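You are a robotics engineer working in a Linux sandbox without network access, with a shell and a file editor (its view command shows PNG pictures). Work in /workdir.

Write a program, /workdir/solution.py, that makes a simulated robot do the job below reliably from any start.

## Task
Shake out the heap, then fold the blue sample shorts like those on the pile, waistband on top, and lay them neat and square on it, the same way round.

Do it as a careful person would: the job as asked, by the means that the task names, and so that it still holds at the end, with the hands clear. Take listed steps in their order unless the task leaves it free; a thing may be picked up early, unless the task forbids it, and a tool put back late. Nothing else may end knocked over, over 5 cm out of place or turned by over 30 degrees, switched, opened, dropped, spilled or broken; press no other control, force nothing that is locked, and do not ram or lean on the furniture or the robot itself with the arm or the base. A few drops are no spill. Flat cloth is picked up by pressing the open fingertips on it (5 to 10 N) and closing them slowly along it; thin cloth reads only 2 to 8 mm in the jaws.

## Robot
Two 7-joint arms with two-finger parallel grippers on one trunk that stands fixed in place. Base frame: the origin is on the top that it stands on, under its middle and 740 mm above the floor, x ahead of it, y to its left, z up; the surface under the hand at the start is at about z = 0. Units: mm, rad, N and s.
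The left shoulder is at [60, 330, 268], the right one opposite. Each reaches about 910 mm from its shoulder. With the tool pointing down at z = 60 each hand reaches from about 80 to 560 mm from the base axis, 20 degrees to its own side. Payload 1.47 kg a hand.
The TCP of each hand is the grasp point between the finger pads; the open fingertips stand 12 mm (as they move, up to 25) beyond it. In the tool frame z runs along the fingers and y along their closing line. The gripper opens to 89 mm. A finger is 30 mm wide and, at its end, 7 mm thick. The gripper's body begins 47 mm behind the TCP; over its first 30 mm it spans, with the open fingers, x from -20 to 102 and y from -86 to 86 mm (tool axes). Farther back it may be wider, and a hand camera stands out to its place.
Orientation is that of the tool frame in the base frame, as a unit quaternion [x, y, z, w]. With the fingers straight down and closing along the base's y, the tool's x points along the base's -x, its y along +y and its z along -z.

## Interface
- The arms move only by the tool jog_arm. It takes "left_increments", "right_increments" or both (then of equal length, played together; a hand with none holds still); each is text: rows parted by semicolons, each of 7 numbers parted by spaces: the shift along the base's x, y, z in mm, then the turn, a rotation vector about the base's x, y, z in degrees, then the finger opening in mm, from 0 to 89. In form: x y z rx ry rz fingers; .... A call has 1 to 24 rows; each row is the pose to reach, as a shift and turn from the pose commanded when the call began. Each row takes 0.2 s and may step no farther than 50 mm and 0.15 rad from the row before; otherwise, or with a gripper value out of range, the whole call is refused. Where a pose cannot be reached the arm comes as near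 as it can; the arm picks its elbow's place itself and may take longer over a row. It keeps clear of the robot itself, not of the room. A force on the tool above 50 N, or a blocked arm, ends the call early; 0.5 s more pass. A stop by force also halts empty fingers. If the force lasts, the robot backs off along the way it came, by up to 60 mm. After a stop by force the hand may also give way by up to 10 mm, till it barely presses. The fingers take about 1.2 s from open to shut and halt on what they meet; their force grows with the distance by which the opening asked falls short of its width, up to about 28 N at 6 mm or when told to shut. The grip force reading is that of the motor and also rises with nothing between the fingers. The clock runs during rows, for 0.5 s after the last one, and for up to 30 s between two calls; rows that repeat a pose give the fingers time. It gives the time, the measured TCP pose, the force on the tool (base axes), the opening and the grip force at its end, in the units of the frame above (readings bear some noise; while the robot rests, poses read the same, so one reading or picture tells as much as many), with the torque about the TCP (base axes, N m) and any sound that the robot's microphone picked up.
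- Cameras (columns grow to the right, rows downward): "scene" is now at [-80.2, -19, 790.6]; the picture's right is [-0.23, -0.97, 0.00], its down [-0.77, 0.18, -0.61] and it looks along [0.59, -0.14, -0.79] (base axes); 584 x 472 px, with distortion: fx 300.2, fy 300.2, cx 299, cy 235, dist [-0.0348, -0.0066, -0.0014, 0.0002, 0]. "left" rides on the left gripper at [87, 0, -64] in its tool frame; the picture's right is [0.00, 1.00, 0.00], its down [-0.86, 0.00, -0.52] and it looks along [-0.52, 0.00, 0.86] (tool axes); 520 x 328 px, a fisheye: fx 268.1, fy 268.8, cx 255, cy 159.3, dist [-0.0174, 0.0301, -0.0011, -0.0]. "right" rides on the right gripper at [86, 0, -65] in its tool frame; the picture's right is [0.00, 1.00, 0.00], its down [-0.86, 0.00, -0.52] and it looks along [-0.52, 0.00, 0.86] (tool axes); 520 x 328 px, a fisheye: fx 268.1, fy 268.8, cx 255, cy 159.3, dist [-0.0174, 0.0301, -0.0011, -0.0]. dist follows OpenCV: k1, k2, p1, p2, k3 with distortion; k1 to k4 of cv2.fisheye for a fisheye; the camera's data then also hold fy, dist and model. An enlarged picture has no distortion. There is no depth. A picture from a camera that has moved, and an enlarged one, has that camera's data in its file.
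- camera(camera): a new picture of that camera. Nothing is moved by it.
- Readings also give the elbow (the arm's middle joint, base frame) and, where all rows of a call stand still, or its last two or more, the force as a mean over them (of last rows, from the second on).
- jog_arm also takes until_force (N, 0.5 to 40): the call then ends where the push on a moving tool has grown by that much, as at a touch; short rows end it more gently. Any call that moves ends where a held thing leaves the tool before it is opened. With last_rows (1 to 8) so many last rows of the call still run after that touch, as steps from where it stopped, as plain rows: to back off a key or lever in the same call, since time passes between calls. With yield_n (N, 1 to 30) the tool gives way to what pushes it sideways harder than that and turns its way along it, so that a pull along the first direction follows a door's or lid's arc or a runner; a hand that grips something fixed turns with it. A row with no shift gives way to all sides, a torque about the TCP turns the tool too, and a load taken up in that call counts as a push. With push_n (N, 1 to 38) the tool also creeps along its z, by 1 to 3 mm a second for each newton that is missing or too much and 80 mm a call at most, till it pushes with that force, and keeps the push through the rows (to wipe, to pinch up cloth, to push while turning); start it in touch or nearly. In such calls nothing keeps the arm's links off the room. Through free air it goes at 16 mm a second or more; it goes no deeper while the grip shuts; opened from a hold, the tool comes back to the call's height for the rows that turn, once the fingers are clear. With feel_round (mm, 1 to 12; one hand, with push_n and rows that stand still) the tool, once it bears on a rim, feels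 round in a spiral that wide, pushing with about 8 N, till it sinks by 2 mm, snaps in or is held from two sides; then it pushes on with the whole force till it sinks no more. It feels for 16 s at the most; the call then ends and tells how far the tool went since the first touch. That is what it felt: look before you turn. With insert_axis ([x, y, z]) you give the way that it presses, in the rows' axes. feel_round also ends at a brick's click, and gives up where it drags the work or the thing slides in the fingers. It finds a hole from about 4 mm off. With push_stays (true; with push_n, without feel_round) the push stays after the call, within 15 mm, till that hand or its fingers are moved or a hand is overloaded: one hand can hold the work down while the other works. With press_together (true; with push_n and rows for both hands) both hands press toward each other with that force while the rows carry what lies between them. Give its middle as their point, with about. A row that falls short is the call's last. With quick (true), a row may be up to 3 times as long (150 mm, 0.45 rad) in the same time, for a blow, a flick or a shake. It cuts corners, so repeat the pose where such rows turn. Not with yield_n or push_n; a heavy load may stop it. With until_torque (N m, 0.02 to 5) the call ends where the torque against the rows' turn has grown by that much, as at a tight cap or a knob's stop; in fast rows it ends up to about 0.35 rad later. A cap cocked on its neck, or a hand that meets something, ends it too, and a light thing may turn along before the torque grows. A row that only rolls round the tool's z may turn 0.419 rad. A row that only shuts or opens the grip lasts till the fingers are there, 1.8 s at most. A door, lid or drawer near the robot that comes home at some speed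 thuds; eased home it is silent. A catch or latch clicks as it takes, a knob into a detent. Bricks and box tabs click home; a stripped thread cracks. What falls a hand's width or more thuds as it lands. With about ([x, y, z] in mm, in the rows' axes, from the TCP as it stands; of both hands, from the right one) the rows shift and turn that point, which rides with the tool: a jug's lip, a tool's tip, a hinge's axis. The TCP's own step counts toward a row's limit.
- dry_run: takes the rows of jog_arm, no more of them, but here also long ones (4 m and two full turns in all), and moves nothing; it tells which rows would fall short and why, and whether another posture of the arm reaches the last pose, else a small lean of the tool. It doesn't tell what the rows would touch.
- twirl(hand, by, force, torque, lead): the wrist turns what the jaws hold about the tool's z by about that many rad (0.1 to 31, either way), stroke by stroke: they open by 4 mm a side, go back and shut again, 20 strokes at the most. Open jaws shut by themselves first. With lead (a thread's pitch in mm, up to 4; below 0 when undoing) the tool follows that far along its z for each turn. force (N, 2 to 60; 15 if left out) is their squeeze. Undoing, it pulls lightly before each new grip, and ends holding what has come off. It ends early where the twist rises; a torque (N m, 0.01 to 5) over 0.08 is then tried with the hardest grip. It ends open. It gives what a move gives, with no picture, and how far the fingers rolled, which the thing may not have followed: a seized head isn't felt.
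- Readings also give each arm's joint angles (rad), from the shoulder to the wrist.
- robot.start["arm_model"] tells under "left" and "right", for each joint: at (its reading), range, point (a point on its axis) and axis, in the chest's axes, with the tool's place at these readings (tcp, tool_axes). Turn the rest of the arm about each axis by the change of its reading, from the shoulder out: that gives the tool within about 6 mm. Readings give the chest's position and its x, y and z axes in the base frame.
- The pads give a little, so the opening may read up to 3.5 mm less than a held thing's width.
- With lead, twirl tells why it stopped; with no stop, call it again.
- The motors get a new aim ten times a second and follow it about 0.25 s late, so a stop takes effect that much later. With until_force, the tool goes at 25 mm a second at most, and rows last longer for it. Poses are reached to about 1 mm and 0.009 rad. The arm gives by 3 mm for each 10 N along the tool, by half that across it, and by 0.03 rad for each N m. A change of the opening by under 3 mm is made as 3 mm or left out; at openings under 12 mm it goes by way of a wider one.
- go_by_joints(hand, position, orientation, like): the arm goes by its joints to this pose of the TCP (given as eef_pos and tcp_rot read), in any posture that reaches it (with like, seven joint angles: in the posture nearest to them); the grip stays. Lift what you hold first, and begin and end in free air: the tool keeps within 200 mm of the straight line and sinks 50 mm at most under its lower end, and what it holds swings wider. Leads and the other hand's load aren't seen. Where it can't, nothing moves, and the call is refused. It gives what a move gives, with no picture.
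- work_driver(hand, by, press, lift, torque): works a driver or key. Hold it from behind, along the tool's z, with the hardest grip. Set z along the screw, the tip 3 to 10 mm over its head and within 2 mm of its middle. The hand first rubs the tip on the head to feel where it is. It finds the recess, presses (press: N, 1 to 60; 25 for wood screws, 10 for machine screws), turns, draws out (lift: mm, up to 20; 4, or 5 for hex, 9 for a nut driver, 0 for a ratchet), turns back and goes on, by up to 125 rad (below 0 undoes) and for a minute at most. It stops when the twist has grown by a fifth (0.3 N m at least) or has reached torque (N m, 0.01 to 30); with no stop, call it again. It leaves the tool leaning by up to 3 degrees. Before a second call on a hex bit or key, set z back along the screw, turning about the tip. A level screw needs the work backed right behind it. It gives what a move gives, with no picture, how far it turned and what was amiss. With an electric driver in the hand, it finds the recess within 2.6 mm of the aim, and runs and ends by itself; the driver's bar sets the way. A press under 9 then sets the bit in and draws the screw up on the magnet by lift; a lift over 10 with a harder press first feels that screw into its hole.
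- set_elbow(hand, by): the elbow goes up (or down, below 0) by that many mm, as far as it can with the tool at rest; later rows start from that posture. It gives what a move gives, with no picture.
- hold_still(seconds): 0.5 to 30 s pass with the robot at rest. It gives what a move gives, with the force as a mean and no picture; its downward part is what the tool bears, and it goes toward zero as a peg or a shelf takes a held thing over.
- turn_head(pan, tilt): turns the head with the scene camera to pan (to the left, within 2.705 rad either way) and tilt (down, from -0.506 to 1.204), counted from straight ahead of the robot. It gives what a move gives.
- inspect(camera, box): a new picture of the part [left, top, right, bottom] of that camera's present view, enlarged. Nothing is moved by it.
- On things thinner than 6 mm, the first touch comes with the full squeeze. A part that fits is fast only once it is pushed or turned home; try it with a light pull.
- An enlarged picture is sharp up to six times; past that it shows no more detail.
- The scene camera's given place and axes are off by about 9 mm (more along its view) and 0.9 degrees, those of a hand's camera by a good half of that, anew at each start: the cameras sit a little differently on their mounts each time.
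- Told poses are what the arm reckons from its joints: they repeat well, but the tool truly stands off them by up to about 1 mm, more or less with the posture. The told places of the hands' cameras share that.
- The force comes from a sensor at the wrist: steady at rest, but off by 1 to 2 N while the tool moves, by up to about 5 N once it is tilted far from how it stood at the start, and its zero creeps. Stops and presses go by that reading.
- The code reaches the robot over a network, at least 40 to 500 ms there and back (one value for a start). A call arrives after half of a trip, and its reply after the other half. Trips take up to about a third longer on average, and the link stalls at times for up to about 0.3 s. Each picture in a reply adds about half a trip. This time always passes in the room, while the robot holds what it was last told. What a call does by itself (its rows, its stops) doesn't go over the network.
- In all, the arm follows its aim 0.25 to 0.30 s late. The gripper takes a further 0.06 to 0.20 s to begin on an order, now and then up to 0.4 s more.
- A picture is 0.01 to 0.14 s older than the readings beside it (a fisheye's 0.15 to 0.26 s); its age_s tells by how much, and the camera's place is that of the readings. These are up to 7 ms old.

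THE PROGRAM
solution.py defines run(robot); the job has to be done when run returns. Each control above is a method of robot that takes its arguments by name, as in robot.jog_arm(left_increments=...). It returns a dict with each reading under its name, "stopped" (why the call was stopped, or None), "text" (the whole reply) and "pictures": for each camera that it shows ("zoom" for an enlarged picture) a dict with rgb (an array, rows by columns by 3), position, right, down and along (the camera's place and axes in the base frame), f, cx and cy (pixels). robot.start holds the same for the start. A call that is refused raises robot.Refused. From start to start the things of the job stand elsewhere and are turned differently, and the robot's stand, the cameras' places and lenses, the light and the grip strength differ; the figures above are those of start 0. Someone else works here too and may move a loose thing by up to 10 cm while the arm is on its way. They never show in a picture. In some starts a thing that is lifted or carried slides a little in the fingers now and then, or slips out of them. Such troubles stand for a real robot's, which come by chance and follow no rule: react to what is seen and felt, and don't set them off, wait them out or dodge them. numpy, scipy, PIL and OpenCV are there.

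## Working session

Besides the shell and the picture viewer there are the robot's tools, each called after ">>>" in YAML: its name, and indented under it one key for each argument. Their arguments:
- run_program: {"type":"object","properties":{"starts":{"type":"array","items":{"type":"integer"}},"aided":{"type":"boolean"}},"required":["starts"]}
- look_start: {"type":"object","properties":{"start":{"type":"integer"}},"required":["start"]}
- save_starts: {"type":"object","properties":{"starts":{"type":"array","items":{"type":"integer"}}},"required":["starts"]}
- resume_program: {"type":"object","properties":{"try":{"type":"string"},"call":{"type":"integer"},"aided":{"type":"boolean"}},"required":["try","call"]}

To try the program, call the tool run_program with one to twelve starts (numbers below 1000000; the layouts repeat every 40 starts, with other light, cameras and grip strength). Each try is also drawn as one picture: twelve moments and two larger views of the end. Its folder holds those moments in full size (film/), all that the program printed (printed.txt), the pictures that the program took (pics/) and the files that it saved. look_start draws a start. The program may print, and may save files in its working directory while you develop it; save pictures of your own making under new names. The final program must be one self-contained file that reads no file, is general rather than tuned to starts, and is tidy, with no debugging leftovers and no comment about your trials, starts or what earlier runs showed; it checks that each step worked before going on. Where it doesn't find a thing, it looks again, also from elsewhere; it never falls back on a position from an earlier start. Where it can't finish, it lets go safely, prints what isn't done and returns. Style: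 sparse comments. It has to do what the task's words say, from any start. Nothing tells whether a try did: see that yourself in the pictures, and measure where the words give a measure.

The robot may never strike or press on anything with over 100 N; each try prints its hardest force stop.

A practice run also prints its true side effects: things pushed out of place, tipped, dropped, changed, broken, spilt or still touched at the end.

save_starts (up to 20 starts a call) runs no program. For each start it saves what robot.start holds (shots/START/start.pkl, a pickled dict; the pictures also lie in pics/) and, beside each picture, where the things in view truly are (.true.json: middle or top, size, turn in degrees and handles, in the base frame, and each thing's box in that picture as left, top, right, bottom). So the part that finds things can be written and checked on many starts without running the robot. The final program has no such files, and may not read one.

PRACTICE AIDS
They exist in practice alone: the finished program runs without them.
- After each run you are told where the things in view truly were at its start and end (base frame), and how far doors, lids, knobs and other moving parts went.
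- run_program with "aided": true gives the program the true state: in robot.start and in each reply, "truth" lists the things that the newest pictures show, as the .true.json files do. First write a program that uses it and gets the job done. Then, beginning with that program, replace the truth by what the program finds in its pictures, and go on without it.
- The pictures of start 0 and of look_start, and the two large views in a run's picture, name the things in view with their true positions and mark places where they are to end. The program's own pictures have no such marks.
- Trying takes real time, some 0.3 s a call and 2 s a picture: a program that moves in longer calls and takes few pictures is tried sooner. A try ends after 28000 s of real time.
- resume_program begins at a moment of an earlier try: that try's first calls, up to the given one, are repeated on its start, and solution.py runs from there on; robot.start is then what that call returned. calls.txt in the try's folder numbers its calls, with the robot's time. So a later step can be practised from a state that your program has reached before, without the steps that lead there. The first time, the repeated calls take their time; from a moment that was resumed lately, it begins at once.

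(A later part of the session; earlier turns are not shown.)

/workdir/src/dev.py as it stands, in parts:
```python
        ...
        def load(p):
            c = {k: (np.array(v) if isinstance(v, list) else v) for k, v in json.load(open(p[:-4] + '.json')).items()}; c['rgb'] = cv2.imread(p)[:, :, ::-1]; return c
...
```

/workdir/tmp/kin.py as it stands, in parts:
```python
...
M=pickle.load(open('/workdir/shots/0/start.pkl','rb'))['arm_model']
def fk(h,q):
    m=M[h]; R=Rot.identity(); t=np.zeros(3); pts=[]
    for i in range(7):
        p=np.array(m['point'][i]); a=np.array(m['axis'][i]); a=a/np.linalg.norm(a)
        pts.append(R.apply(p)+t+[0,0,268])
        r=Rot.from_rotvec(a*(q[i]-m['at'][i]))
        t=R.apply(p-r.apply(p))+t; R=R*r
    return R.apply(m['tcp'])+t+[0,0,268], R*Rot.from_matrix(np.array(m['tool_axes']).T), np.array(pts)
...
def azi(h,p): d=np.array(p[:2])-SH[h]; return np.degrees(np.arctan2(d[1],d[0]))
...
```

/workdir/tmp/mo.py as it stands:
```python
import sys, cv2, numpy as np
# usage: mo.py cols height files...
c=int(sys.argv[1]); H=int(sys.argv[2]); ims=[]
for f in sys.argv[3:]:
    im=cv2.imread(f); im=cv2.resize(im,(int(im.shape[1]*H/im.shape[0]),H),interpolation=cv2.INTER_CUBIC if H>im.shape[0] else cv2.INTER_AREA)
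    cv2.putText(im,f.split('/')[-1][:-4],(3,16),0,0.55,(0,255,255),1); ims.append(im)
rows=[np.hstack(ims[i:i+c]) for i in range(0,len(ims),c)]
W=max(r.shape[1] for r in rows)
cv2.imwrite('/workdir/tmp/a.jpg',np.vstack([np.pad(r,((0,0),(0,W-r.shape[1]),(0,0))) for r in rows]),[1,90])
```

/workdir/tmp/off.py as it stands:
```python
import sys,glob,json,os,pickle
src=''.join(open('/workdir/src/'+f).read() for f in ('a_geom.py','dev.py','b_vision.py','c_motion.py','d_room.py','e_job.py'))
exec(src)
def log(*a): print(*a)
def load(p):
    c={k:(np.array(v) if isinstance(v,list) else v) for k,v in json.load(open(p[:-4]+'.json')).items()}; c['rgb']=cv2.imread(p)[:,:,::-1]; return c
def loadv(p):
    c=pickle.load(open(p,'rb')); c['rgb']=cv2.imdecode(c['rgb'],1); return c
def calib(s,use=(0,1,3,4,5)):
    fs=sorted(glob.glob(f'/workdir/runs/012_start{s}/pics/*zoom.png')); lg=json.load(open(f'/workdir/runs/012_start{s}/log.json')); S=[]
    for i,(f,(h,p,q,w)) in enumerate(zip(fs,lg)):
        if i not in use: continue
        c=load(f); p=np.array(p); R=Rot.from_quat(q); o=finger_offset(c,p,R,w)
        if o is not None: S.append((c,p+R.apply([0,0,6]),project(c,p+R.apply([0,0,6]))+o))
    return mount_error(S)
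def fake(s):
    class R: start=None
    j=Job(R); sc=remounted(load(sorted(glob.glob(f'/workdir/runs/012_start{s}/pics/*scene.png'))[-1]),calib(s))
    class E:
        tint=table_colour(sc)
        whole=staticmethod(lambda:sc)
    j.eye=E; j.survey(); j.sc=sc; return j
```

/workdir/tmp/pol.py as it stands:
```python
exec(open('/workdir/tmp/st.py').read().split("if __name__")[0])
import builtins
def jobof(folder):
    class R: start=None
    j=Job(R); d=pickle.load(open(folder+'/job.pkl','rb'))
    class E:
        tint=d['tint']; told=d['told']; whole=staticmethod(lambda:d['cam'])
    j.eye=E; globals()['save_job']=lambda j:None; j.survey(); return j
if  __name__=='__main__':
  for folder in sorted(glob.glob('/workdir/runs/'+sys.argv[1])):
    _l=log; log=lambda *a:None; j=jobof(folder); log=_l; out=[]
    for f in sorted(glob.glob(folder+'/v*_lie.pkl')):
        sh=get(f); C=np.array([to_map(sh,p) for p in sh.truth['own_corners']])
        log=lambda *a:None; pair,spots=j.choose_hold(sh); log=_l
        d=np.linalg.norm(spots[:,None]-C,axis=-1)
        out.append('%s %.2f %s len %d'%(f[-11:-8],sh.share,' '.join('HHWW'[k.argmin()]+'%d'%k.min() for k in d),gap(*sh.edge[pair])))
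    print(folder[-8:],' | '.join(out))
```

View /workdir/tmp/a.jpg

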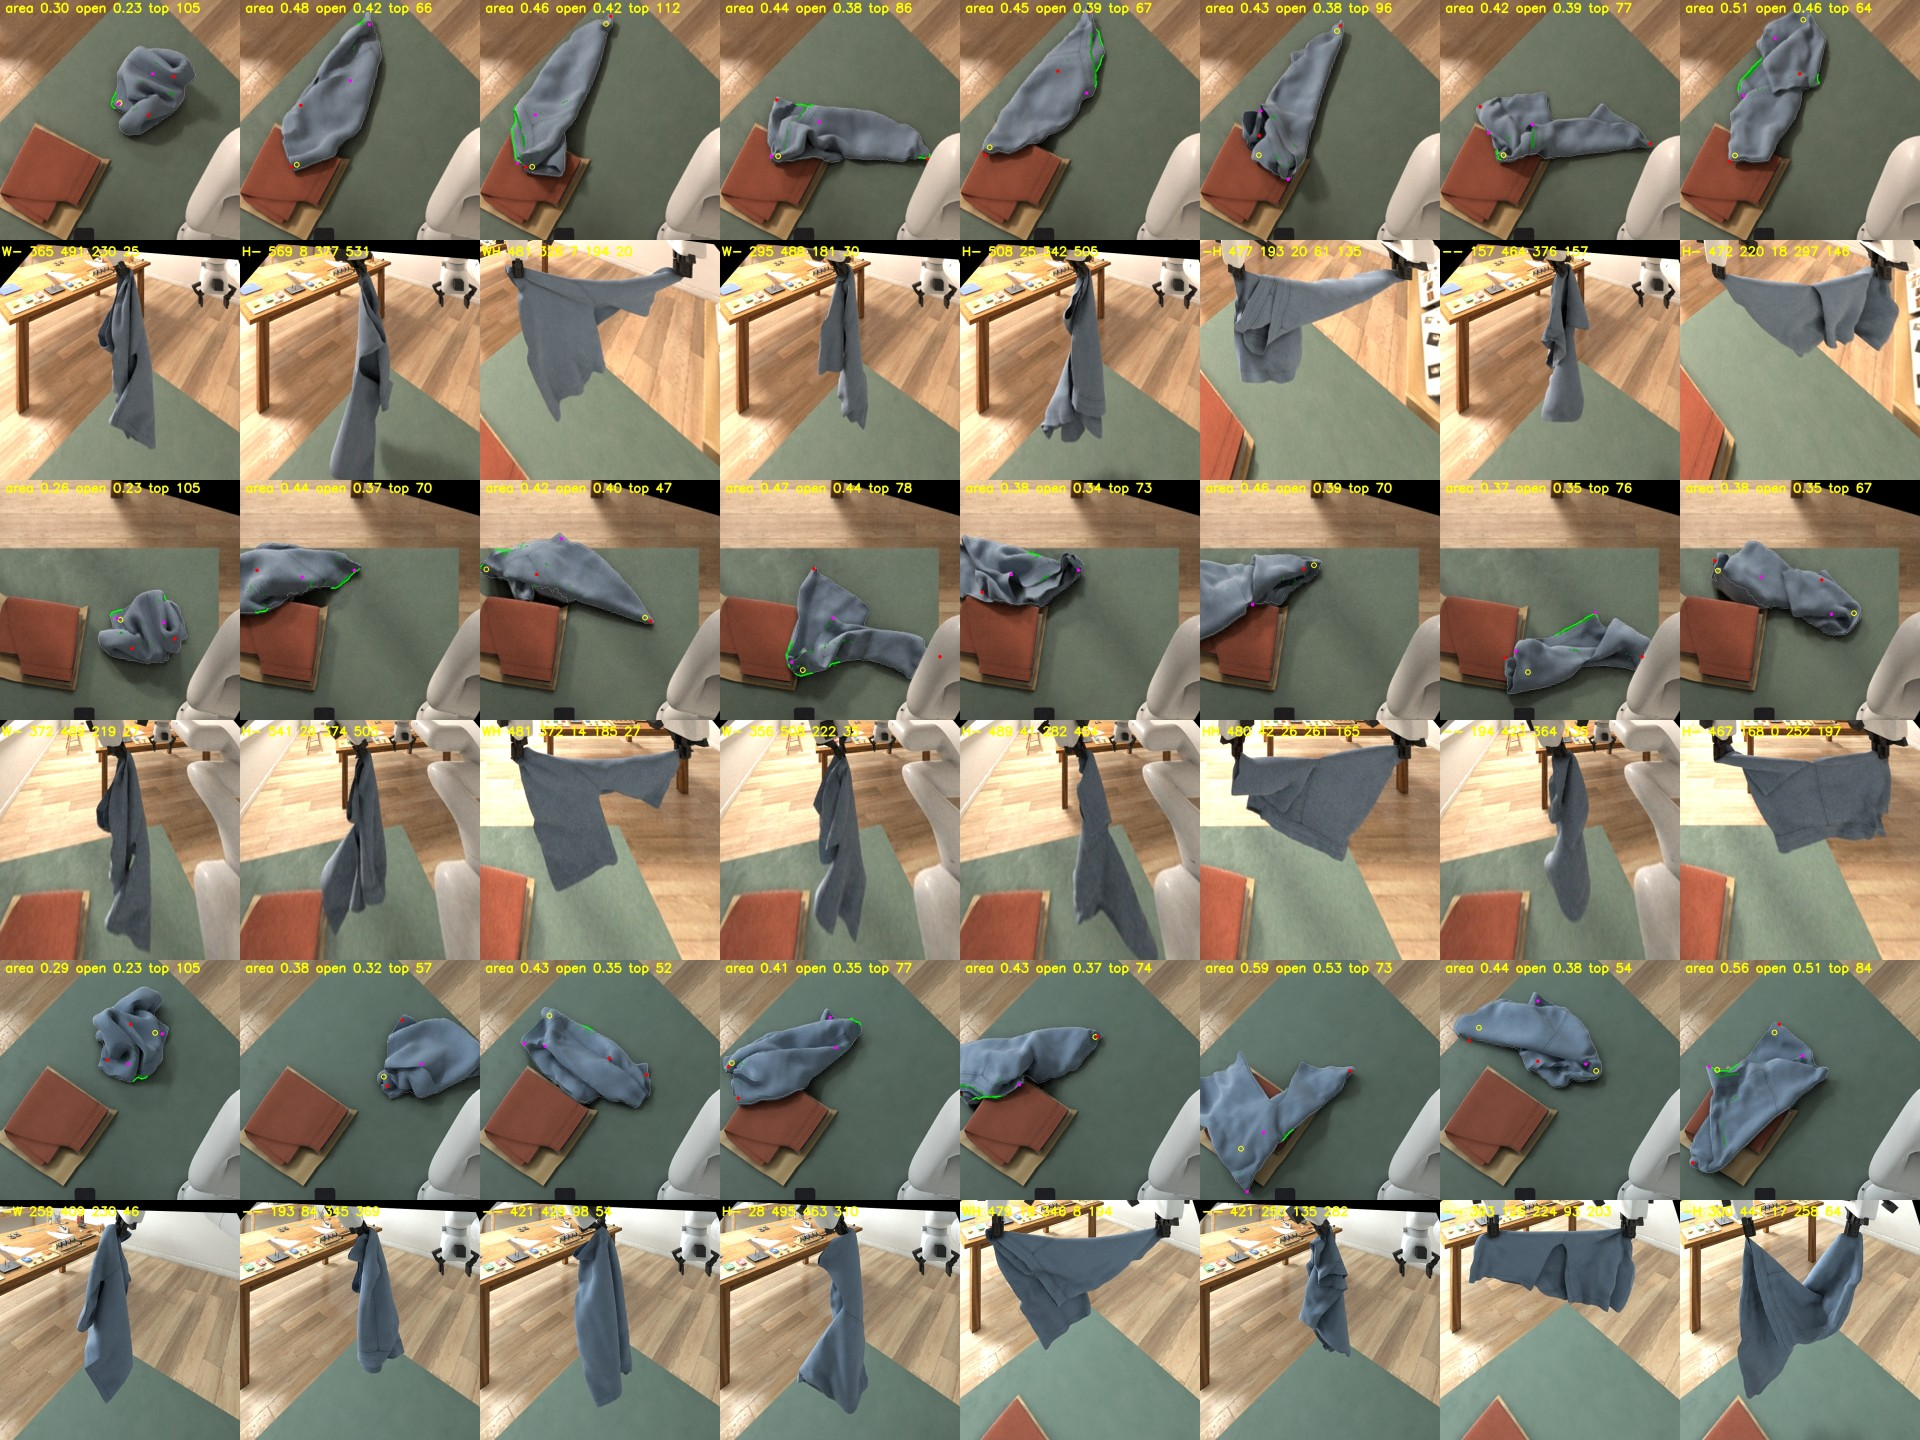

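```bash
cd /workdir; cat tmp/kin.py tmp/st.py tmp/t6.py tmp/fake.py; ls shots | head -50; python3 -c "
import pickle
d=pickle.load(open('shots/0/start.pkl','rb'))
import json
print(json.dumps(d['arm_model'],indent=0,default=lambda a:a.tolist()).replace('\n',''))"
```

```text
import numpy as np, pickle
from scipy.spatial.transform import Rotation as Rot
from scipy.optimize import least_squares
M=pickle.load(open('/workdir/shots/0/start.pkl','rb'))['arm_model']
def fk(h,q):
    m=M[h]; R=Rot.identity(); t=np.zeros(3); pts=[]
    for i in range(7):
        p=np.array(m['point'][i]); a=np.array(m['axis'][i]); a=a/np.linalg.norm(a)
        pts.append(R.apply(p)+t+[0,0,268])
        r=Rot.from_rotvec(a*(q[i]-m['at'][i]))
        t=R.apply(p-r.apply(p))+t; R=R*r
    return R.apply(m['tcp'])+t+[0,0,268], R*Rot.from_matrix(np.array(m['tool_axes']).T), np.array(pts)
def tool(yaw,az=0,tilt=0):
    a=np.radians(az)
    return Rot.from_rotvec(np.radians(tilt)*np.array([np.sin(a),-np.cos(a),0]))*Rot.from_euler('z',yaw,degrees=True)*Rot.from_quat([0,1,0,0])
SH={'left':np.array([60,330]),'right':np.array([60,-330])}
def azi(h,p): d=np.array(p[:2])-SH[h]; return np.degrees(np.arctan2(d[1],d[0]))
def ik(h,p,R):
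    q0=np.array([np.radians(azi(h,p))*(1 if h=='right' else -1),0,0,1.5,0,1.0,0])
    def f(q):
        P,Q,_=fk(h,q); return np.r_[P-p,(Q*R.inv()).as_rotvec()*300,q[2]*2]
    rg=np.array(M[h]['range']); r=least_squares(f,q0,bounds=(rg[:,0],rg[:,1]))
    return r.x,np.linalg.norm(r.fun[:6]),fk(h,r.x)[2]
if __name__=='__main__':
    np.set_printoptions(precision=2,suppress=True)
    for h,p,t in [('right',[400,-500,350],0),('right',[450,-150,10],0),('right',[200,-150,10],0),('right',[430,-130,700],45),('right',[430,-130,700],60),('right',[430,-130,780],90),('right',[430,-130,180],90),('right',[520,-130,180],90),('right',[330,-150,180],90),('right',[330,-150,700],45),('right',[330,-150,400],0),
       ('left',[430,-130,180],90),('left',[430,-130,780],90),('left',[430,-130,700],70),('left',[520,-130,780],90),('left',[550,-300,10],30),('left',[550,-200,10],0),('left',[400,400,350],0)]:
        a=azi(h,p); q,e,pts=ik(h,np.array(p,float),tool(a+180,a,t))
        print(h,p,t,'err %.1f'%e,q,'elbow',pts[3].round(),'wrist',pts[5].round())
exec(open('/workdir/tmp/off.py').read())
dec=lambda c:{**c,'rgb':cv2.imdecode(c['rgb'],1)}
def get(f):
    d=pickle.load(open(f,'rb')); mask=np.unpackbits(d['mask'])[:560*650].reshape(560,650)>0
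    S=d['surface']; ij=np.indices((560,650))/4
    surface=np.dstack([map_coordinates(S[...,k],ij,order=1,mode='nearest') for k in range(3)])
    sh=Shape(mask,surface,[dec(t) for t in d['tiles']]); sh.cam=dec(d['cam']); sh.truth=d['truth']
    return sh
if __name__=='__main__':
    for f in sorted(glob.glob('/workdir/runs/'+sys.argv[1])):
        sh=get(f); e=sh.waistband(); tr=sh.truth
        W=np.array([to_map(sh,p) for p in tr['own_corners'][2:]])
        onout=np.linalg.norm(sh.edge[:,None]-W,axis=-1).min(0)
        print(f[14:],'%.2f'%sh.share,'W gap %d'%gap(*W),'off outline',onout,'|', e and ('len %d'%gap(*sh.edge[e]), np.linalg.norm(sh.edge[e][:,None]-W,axis=-1).min(1)))
exec(open('/workdir/tmp/fake.py').read().split("if __name__=='__main__':\n  for folder")[0])
P={0: ([239.0, 113.0], 153.0), 1: ([234.0, 145.0], 150.0), 2:([371,298],91), 3: ([306.0, 154.0], 82.0), 4: ([306.0, 280.0], 74.0), 5: ([288.0, 97.0], 146.0), 6: ([399.0, 283.0], 100.0), 7: ([325.0, 227.0], 66.0), 8: ([213.0, 167.0], 135.0), 9: ([255.0, 119.0], 116.0), 10: ([301.0, 263.0], 67.0), 11: ([214.0, 157.0], 159.0), 12: ([197.0, 114.0], 134.0), 13: ([325.0, 274.0], 73.0), 14: ([185.0, 159.0], 140.0), 15: ([332.0, 199.0], 108.0), 16: ([208.0, 138.0], 157.0), 17: ([228.0, 178.0], 135.0), 18: ([275.0, 134.0], 128.0), 19: ([303.0, 99.0], 129.0), 20: ([223.0, 139.0], 117.0), 21: ([259.0, 114.0], 142.0), 22: ([316.0, 148.0], 105.0), 23: ([224.0, 175.0], 138.0), 24: ([253.0, 130.0], 123.0), 25: ([217.0, 174.0], 132.0), 27: ([176.0, 139.0], 144.0), 28: ([268.0, 100.0], 138.0), 29: ([214.0, 80.0], 142.0), 30: ([295.0, 148.0], 134.0), 31: ([304.0, 124.0], 142.0), 32: ([321.0, 201.0], 67.0), 33: ([206.0, 128.0], 136.0), 34: ([185.0, 114.0], 135.0), 35: ([313.0, 160.0], 93.0), 36: ([310.0, 218.0], 76.0), 37: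 ([200.0, 112.0], 139.0), 38: ([288.0, 120.0], 144.0), 39: ([301.0, 83.0], 131.0)}
B=(2,3,4,6,7,10,13,15,22,26,32,35,36)
def synth(s):
    j=Job(Fake()); t=Table.__new__(Table); Frame.__init__(t,*(((560,-388),90) if s in B else ((810,-158),135))); t.wall=760 if s in B else 790
    j.arms.table=t; j.pile=Frame(*P[s]); j.room=Room(j.arms,np.ones((560,650),bool),j.pile); j.survey=lambda:j.pile
    return j
def flat(frame,poly):
    sh=Shape.__new__(Shape); sh.mask=polygon_mask(frame.world(poly)); sh.cells=MAP_XY[sh.mask]; sh.edge=outline(sh.mask); return sh
if __name__=='__main__':
  for s in ([int(a) for a in sys.argv[1:]] or P):
    j=synth(s); out=[]; log=lambda *a:out.append(' '.join(map(str,a))[:60]) if a[0][:5] in('BLOCK','twist') else None
    mins=[]
    def log_jog(a,g): mins.append((arms_apart({h:(a.position(h),*a.stance(h)) for h in HANDS}),*[np.linalg.norm(a.stance(h)[1]) for h in HANDS]))
    try:
        hold={h:np.array(p) for h,p in level(400,260,0).items()}
        st=[level(x,265,z) for x,z in [(460, 415), (365, 380), (70, 105), (0,LOW)]]
        _,f=j.room.arrange([(None,yaw,(yaw/20)**2,dict(cloth=scatter(WHOLE) - [25, 0], pairs=[[(-10, 0), (320, 0)]],bare=[(320, y) for y in (-70, 0, 70)],holds=st)) for yaw in range(-60,61,6)])
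        g=j.hang_halves(f.point(-5,0),f.point(330,0)); out.append('open %s %d half %s %d'%(f.origin[:2],f.yaw,g.origin[:2],g.yaw)); mins.clear()
        j.stack(flat(g,HALF*[1,0.95]),g)
    except Retry as e: out.append('RETRY '+str(e))
    print(s,' | '.join(out),'min %d'%min(m[0] for m in mins), 'lean',np.array(mins[-3][1:]))
# a dry run of the motion code against a fake robot, with saved shapes for the looks
exec(open('/workdir/tmp/pol.py').read().split("if  __name__")[0])
import re,time
class Fake:
    class Refused(Exception): pass
    def __init__(s):
        s.r={'clock':0,'stopped':None,'text':''}
        for h in HANDS: s.r.update({h+'_eef_pos':PARKED[h],h+'_tcp_rot':tool_rotation(bearing(h,PARKED[h]),np.zeros(3)).as_quat(),h+'_width':89,h+'_grip_force':20,h+'_contact_force':[0,0,0],h+'_joint angles':[0]*7,h+'_elbow':[0,0,0]})
        s.start=dict(s.r)
    def jog_arm(s,**k):
        for h in HANDS:
            if h+'_increments' in k:
                R=np.array([[float(v) for v in r.split()] for r in k[h+'_increments'].split(';')]); assert len(R)<=24
                d=np.linalg.norm(np.diff(np.vstack([[0]*3,R[:,:3]]),axis=0),axis=1).max(); assert d<=(150 if k.get('quick') else 50),d
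                q=Rot.from_rotvec(np.vstack([[0]*3,R[:,3:6]]),degrees=True); a=(q[1:]*q[:-1].inv()).magnitude().max(); assert a<=(0.45 if k.get('quick') else 0.15),a
                s.r[h+'_eef_pos']=s.r[h+'_eef_pos']+R[-1,:3]; s.r[h+'_tcp_rot']=(q[-1]*Rot.from_quat(s.r[h+'_tcp_rot'])).as_quat(); s.r[h+'_width']=max(4,R[-1,6])
        s.r['clock']+=0.6+0.2*len(R); return dict(s.r)
log=lambda *a:None; log_jog=lambda *a:None; snap_shape=snap_hang=snap_half=lambda *a,**k:None
if __name__=='__main__':
  for folder in sys.argv[1:]:
    j=jobof('/workdir/runs/'+folder); j.robot=Fake(); t=j.arms.table; j.arms=j.room.arms=Arms(j.robot); j.arms.table=t
    j.hanging=lambda:np.array([(d,y) for d in range(40,370,5) for y in range(-140,141,5)])
    log=lambda *a:print('  ',*a); frame=None
    for f in sorted(glob.glob('/workdir/runs/'+folder+'/v*_lie.pkl')):
        t0=time.time(); c=j.robot.r['clock']; step,frame=j.open_out(get(f),frame); print(f[-12:],step.__name__,j.holds,'%.1f s cpu, %.0f s'%(time.time()-t0,j.robot.r['clock']-c))
    log=lambda *a:None
0
1
10
11
12
13
14
15
16
17
18
19
2
20
21
22
23
24
25
26
27
28
29
3
30
31
32
33
34
35
36
37
38
39
4
5
6
7
8
9
{"left": {"at": [0.88226,-0.10437,0.06318,1.75057,0.00698,1.49557,-2.19685],"range": [[-3.05433,3.05433],[-2.02458,2.05949],[-3.05433,3.05433],[-0.05236,3.15905],[-3.05433,3.05433],[-1.65806,3.10669],[-3.05433,3.05433]],"point": [[60.0,330.0,0.0],[60.0,330.0,0.0],[40.6,353.6,291.4],[71.2,311.2,296.9],[274.4,29.5,348.3],[274.4,29.5,348.3],[318.9,-32.1,251.3]],"axis": [[0.0,0.0,-1.0],[0.7721,0.6355,0.0],[0.0662,-0.0805,-0.9946],[0.8105,0.5858,0.0066],[-0.5845,0.8079,0.0754],[0.8102,0.5862,-0.0004],[0.0005,0.0,1.0]],"slides": [false,false,false,false,false,false,false],"tcp": [318.8,-32.1,101.5],"tool_axes": [[-1.0,-0.0003,0.0005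],[-0.0003,1.0,0.0],[-0.0005,0.0,-1.0]]},"right": {"at": [-1.2521,-0.37036,0.77877,2.12058,0.27105,1.30236,2.55848],"range": [[-3.05433,3.05433],[-2.02458,2.05949],[-3.05433,3.05433],[-0.05236,3.15905],[-3.05433,3.05433],[-1.65806,3.10669],[-3.05433,3.05433]],"point": [[60.0,-330.0,0.0],[60.0,-330.0,0.0],[26.8,-229.3,273.2],[72.7,-250.8,286.7],[376.4,-426.0,267.1],[376.4,-426.0,267.1],[439.9,-467.4,170.0]],"axis": [[0.0,0.0,1.0],[0.9496,0.3133,0.0],[-0.1134,0.3437,0.9322],[0.4708,0.8448,-0.2542],[0.8052,-0.5292,-0.2674],[0.5501,0.8351,0.0039],[0.0003,0.0044,-1.0]],"slides": [false,false,false,false,false,false,false],"tcp": [440.0,-466.7,20.2],"tool_axes": [[-1.0,-0.0005,-0.0003],[-0.0005,1.0,0.0044],[0.0003,0.0044,-1.0]]}}
```

```bash
cd /workdir; python3 tmp/mo.py 3 330 start0/pics/000_scene.png start0/pics/000_left.png start0/pics/000_right.png shots/3/pics/000_scene.png shots/3/pics/000_left.png shots/3/pics/000_right.png 2>&1 | tail -1; ls runs/034_start40 runs/034_start40/film
```

```text
runs/034_start40:
calls.txt
film
film.png
job.pkl
log.txt
pics
printed.txt
solution.py
v01_lie.jpg
v01_lie.pkl
v02_hang.jpg
v03_lie.jpg
v03_lie.pkl
v04_hang.jpg
v05_lie.jpg
v05_lie.pkl
v06_hang.jpg
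v07_lie.jpg
v07_lie.pkl
v08_hang.jpg
v09_lie.jpg
v09_lie.pkl
v10_hang.jpg
v11_lie.jpg
v11_lie.pkl
v12_hang.jpg
v13_lie.jpg
v13_lie.pkl
v14_hang.jpg
v15_lie.jpg
v15_lie.pkl
v16_hang.jpg
v17_lie.jpg
v17_lie.pkl
v18_hang.jpg

runs/034_start40/film:
00_0s.png
01_18s.png
02_39s.png
03_61s.png
04_88s.png
05_113s.png
06_151s.png
07_184s.png
08_233s.png
09_275s.png
10_340s.png
11_371s.png
```

View /workdir/tmp/a.jpg

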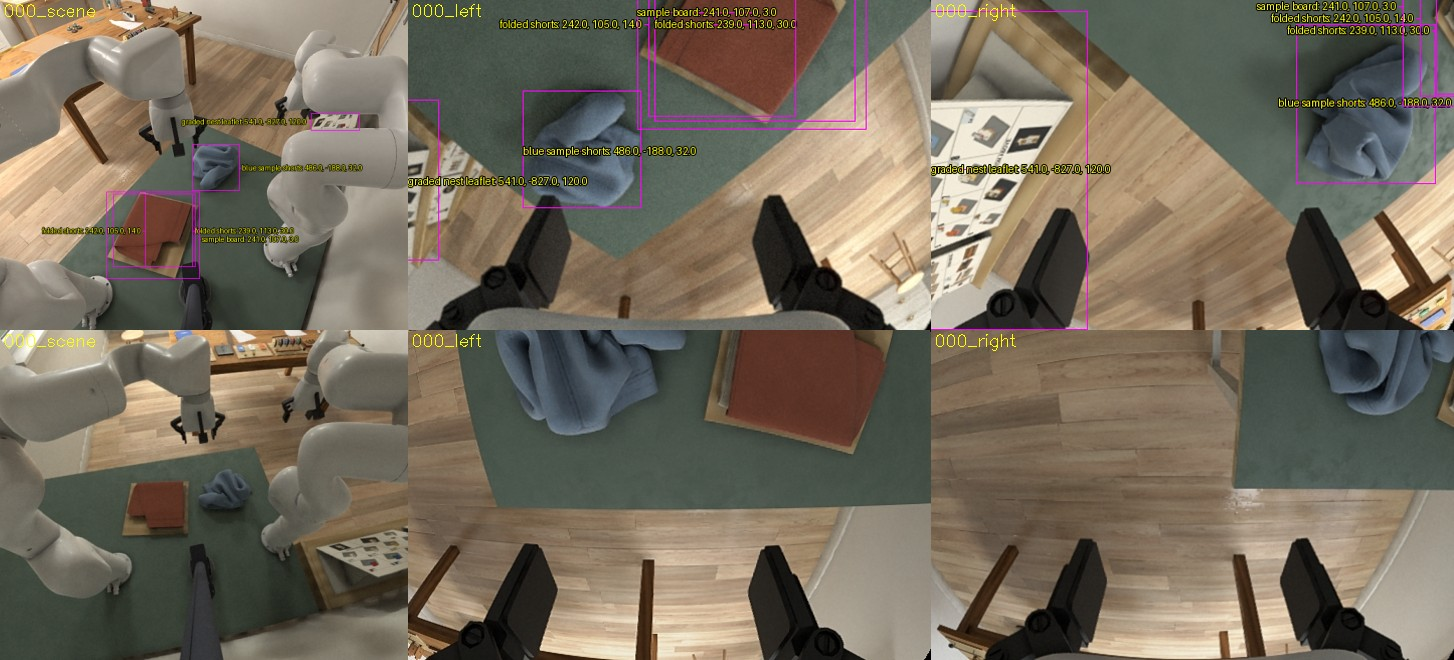

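View /workdir/runs/034_start40/film.png

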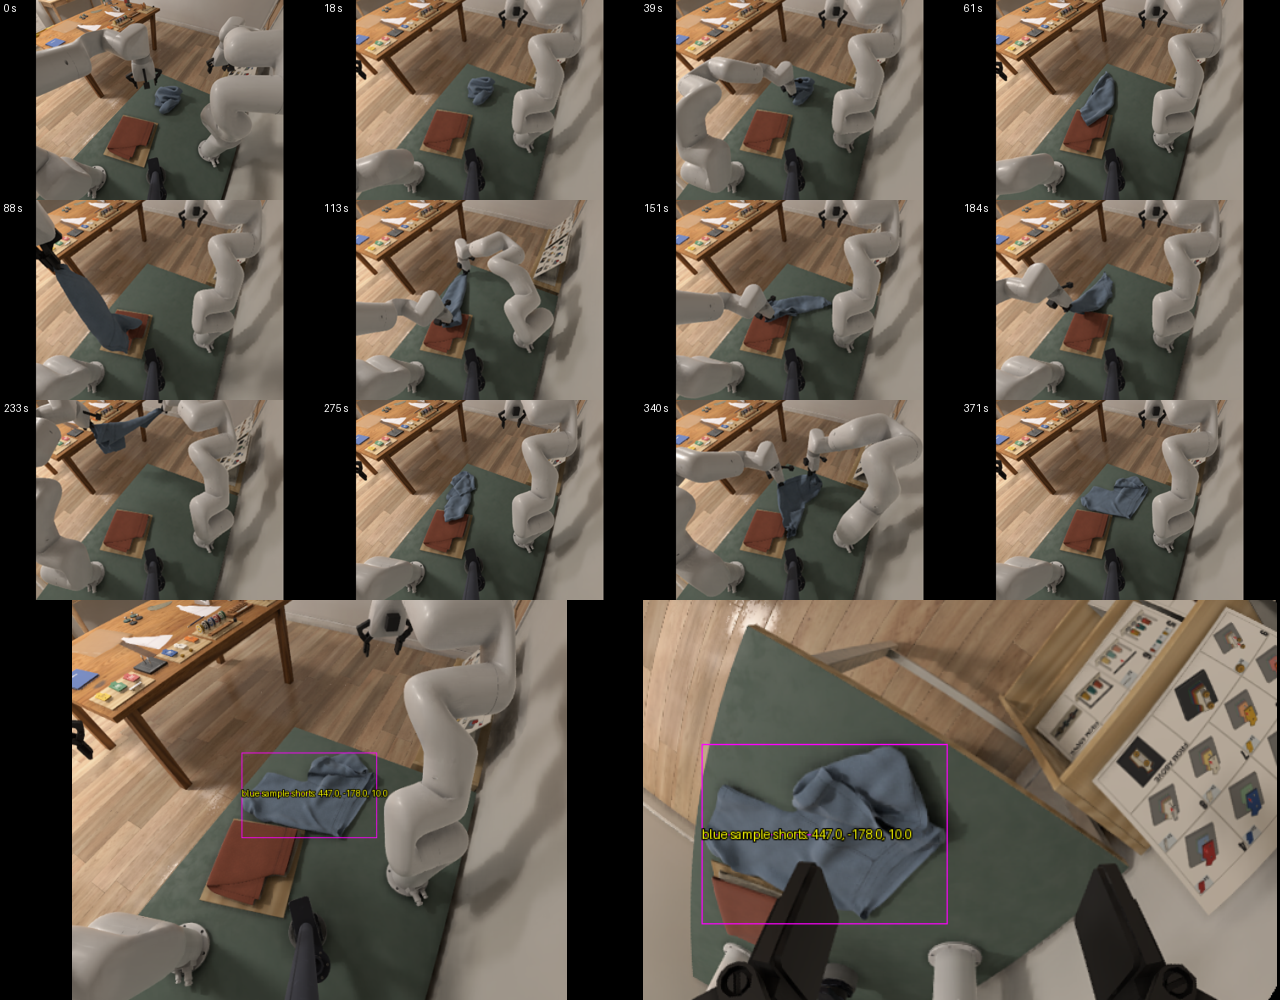

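```bash
cd /workdir; cat > tmp/k2.py <<'E'
exec(open('/workdir/tmp/kin.py').read().split("if __name__")[0])
np.set_printoptions(precision=2,suppress=True,linewidth=200)
def way(d): return np.array([np.cos(np.radians(d)),np.sin(np.radians(d)),0])
UP=np.array([0,0,1.])
def tr(face,lean):
    up=Rot.from_matrix(np.column_stack([way(face),way(face-90),-UP])); return Rot.from_rotvec(np.cross(lean,UP),degrees=True)*up
def ik2(h,p,R,q0):
    def f(q):
        P,Q,_=fk(h,q); return np.r_[P-p,(Q*R.inv()).as_rotvec()*300,q[2]*2]
    rg=np.array(M[h]['range']); r=least_squares(f,np.clip(q0,rg[:,0]+.01,rg[:,1]-.01),bounds=(rg[:,0],rg[:,1]))
    return r.x,np.linalg.norm(r.fun[:6]),fk(h,r.x)[2]
def go(h,p,face,lean):
    p=np.array(p,float); p0=np.array([450,330*(1 if h=='left' else -1),380.]); q=np.array([0,0,0,1.5,0,1.2,0])
    for t in np.linspace(0,1,12):
        q,e,pts=ik2(h,p0+(p-p0)*t,tr(face*t,lean*t*way(face)),q)
    print(h,p,'face',round(face),'lean',lean,'err %.1f'%e,q,'elbow',pts[3].round(),'wrist',pts[5].round())
if __name__=='__main__':
  for tip in ([420,-40],[470,-80]):
    for off in (0,-15,-30,-45):
      for lean in (90,105):
        for back in (0,130):
            a=azi('left',tip)+off
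            go('left',np.array([*tip,260])-back*way(a),a,lean)
  for z in (750,800,850):
    for lean in (70,90): go('right',[420,-40,z],azi('right',[420,-40]),lean)
E
python3 tmp/k2.py
```

```text
left [420. -40. 260.] face -46 lean 90 err 11.7 [ 0.56 -0.17  0.21  2.67  3.05  0.93 -3.05] elbow [ 55. 320. 566.] wrist [253. 142. 337.]
left [329.34  53.17 260.  ] face -46 lean 90 err 4.6 [ 2.54 -2.02 -1.55  3.09 -0.05 -1.66 -2.03] elbow [307. 436. 141.] wrist [112. 186. 291.]
left [420. -40. 260.] face -46 lean 105 err 16.8 [-1.14 -0.05  1.89  2.74  3.05  1.45 -3.05] elbow [ 92. 280. 560.] wrist [250. 155. 272.]
left [329.34  53.17 260.  ] face -46 lean 105 err 13.6 [ 0.61 -0.41  0.13  3.16  3.05  1.44 -3.05] elbow [ -1. 365. 557.] wrist [160. 241. 271.]
left [420. -40. 260.] face -61 lean 90 err 0.0 [ 0.64 -0.14  0.    2.65  2.64  1.01 -2.86] elbow [ 70. 322. 565.] wrist [281. 165. 333.]
left [356.55  73.46 260.  ] face -61 lean 90 err 0.0 [ 0.38 -0.61  0.    3.05  2.33  1.04 -2.65] elbow [-55. 376. 539.] wrist [205. 271. 327.]
left [420. -40. 260.] face -61 lean 105 err 0.0 [ 0.6   0.06  0.    2.7   2.69  1.49 -2.97] elbow [118. 291. 557.] wrist [283. 179. 268.]
left [356.55  73.46 260.  ] face -61 lean 105 err 0.0 [ 0.26 -0.27  0.    3.07  2.37  1.59 -2.9 ] elbow [ 34. 337. 564.] wrist [215. 289. 267.]
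left [420. -40. 260.] face -76 lean 90 err 0.0 [ 0.48 -0.04  0.    2.57  2.2   1.18 -2.66] elbow [ 95. 312. 563.] wrist [325. 191. 327.]
left [388.08  86.02 260.  ] face -76 lean 90 err 0.0 [ 0.07 -0.27  0.    2.82  1.83  1.4  -2.57] elbow [ 32. 332. 564.] wrist [288. 315. 324.]
left [420. -40. 260.] face -76 lean 105 err 0.0 [ 0.43  0.15  0.    2.59  2.29  1.57 -2.83] elbow [147. 290. 550.] wrist [334. 203. 266.]
left [388.08  86.02 260.  ] face -76 lean 105 err 0.0 [ 0.01 -0.    0.    2.8   1.9   1.73 -2.8 ] elbow [111. 330. 561.] wrist [300. 329. 265.]
left [420. -40. 260.] face -91 lean 90 err 0.0 [ 0.37  0.09  0.    2.42  1.86  1.37 -2.54] elbow [134. 302. 555.] wrist [381. 207. 323.]
left [421.78  89.99 260.  ] face -91 lean 90 err 0.0 [-0.02  0.03  0.    2.5   1.54  1.59 -2.53] elbow [122. 331. 559.] wrist [382. 337. 322.]
left [420. -40. 260.] face -91 lean 105 err 0.0 [ 0.33  0.27  0.    2.41  1.97  1.67 -2.71] elbow [183. 288. 536.] wrist [391. 217. 263.]
left [421.78  89.99 260.  ] face -91 lean 105 err 0.0 [-0.05  0.23  0.    2.48  1.63  1.83 -2.69] elbow [179. 336. 541.] wrist [392. 347. 262.]
left [470. -80. 260.] face -45 lean 90 err 12.6 [ 1.56  0.05 -0.81  2.45  3.05  0.91 -3.05] elbow [ 99. 281. 559.] wrist [302. 100. 337.]
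left [378.08  11.92 260.  ] face -45 lean 90 err 10.2 [ 0.67 -0.42  0.08  2.89  3.05  0.9  -3.05] elbow [  2. 371. 557.] wrist [208. 191. 336.]
left [470. -80. 260.] face -45 lean 105 err 18.0 [ 0.98  0.19 -0.25  2.51  3.05  1.39 -3.05] elbow [129. 250. 546.] wrist [298. 113. 271.]
left [378.08  11.92 260.  ] face -45 lean 105 err 14.8 [ 0.43 -0.18  0.3   2.96  3.05  1.48 -3.05] elbow [ 50. 317. 565.] wrist [204. 203. 271.]
left [470. -80. 260.] face -60 lean 90 err 0.0 [ 0.66  0.06  0.    2.43  2.66  0.97 -2.86] elbow [115. 288. 558.] wrist [328. 123. 333.]
left [405.    32.58 260.  ] face -60 lean 90 err 0.0 [ 0.46 -0.32  0.    2.84  2.45  1.06 -2.76] elbow [ 21. 349. 563.] wrist [257. 232. 331.]
left [470. -80. 260.] face -60 lean 105 err 0.0 [ 0.62  0.21 -0.    2.48  2.73  1.42 -2.96] elbow [152. 264. 543.] wrist [329. 136. 268.]
left [405.    32.58 260.  ] face -60 lean 105 err 0.0 [ 0.39 -0.08  0.    2.87  2.51  1.56 -2.93] elbow [ 88. 319. 564.] wrist [263. 248. 268.]
left [470. -80. 260.] face -75 lean 90 err 0.0 [ 0.53  0.13  0.    2.36  2.24  1.12 -2.65] elbow [138. 285. 552.] wrist [371. 149. 327.]
left [436.35  45.57 260.  ] face -75 lean 90 err 0.0 [ 0.2  -0.1   0.    2.64  1.96  1.32 -2.6 ] elbow [ 83. 325. 565.] wrist [334. 274. 325.]
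left [470. -80. 260.] face -75 lean 105 err 0.0 [ 0.49  0.29 -0.    2.37  2.35  1.5  -2.8 ] elbow [179. 267. 534.] wrist [379. 161. 265.]
left [436.35  45.57 260.  ] face -75 lean 105 err 0.0 [ 0.15  0.12  0.    2.64  2.05  1.66 -2.79] elbow [146. 317. 553.] wrist [344. 287. 265.]
left [470. -80. 260.] face -90 lean 90 err 0.0 [ 0.42  0.25  0.    2.21  1.91  1.31 -2.51] elbow [173. 279. 539.] wrist [425. 167. 321.]
left [470.  50. 260.] face -90 lean 90 err 0.0 [ 0.09  0.16  0.    2.34  1.64  1.52 -2.5 ] elbow [159. 321. 549.] wrist [425. 297. 321.]
left [470. -80. 260.] face -90 lean 105 err 0.0 [ 0.39  0.41  0.    2.2   2.04  1.61 -2.65] elbow [212. 267. 516.] wrist [434. 176. 261.]
left [470.  50. 260.] face -90 lean 105 err 0.0 [ 0.07  0.34  0.    2.32  1.75  1.77 -2.65] elbow [206. 321. 527.] wrist [434. 306. 261.]
right [420. -40. 750.] face 39 lean 70 err 0.0 [ 0.68 -0.44  0.    1.6  -0.    0.76  0.  ] elbow [  -1. -379.  555.] wrist [ 219. -202.  763.]
right [420. -40. 750.] face 39 lean 90 err 0.0 [ 0.68 -0.56  0.    1.97 -0.    0.16  0.  ] elbow [ -26. -399.  544.] wrist [ 228. -195.  674.]
right [420. -40. 800.] face 39 lean 70 err 0.0 [ 0.68 -0.32  0.    1.32 -0.    0.92  0.  ] elbow [  27. -356.  563.] wrist [ 219. -202.  813.]
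right [420. -40. 800.] face 39 lean 90 err 0.0 [ 0.68 -0.49  0.    1.77 -0.    0.29  0.  ] elbow [ -10. -387.  552.] wrist [ 228. -195.  724.]
right [420. -40. 850.] face 39 lean 70 err 0.0 [ 0.68 -0.12  0.    0.9  -0.    1.14  0.  ] elbow [  74. -318.  565.] wrist [ 219. -202.  863.]
right [420. -40. 850.] face 39 lean 90 err 0.0 [ 0.68 -0.39  0.    1.52 -0.    0.44  0.  ] elbow [  12. -369.  559.] wrist [ 228. -195.  774.]
```

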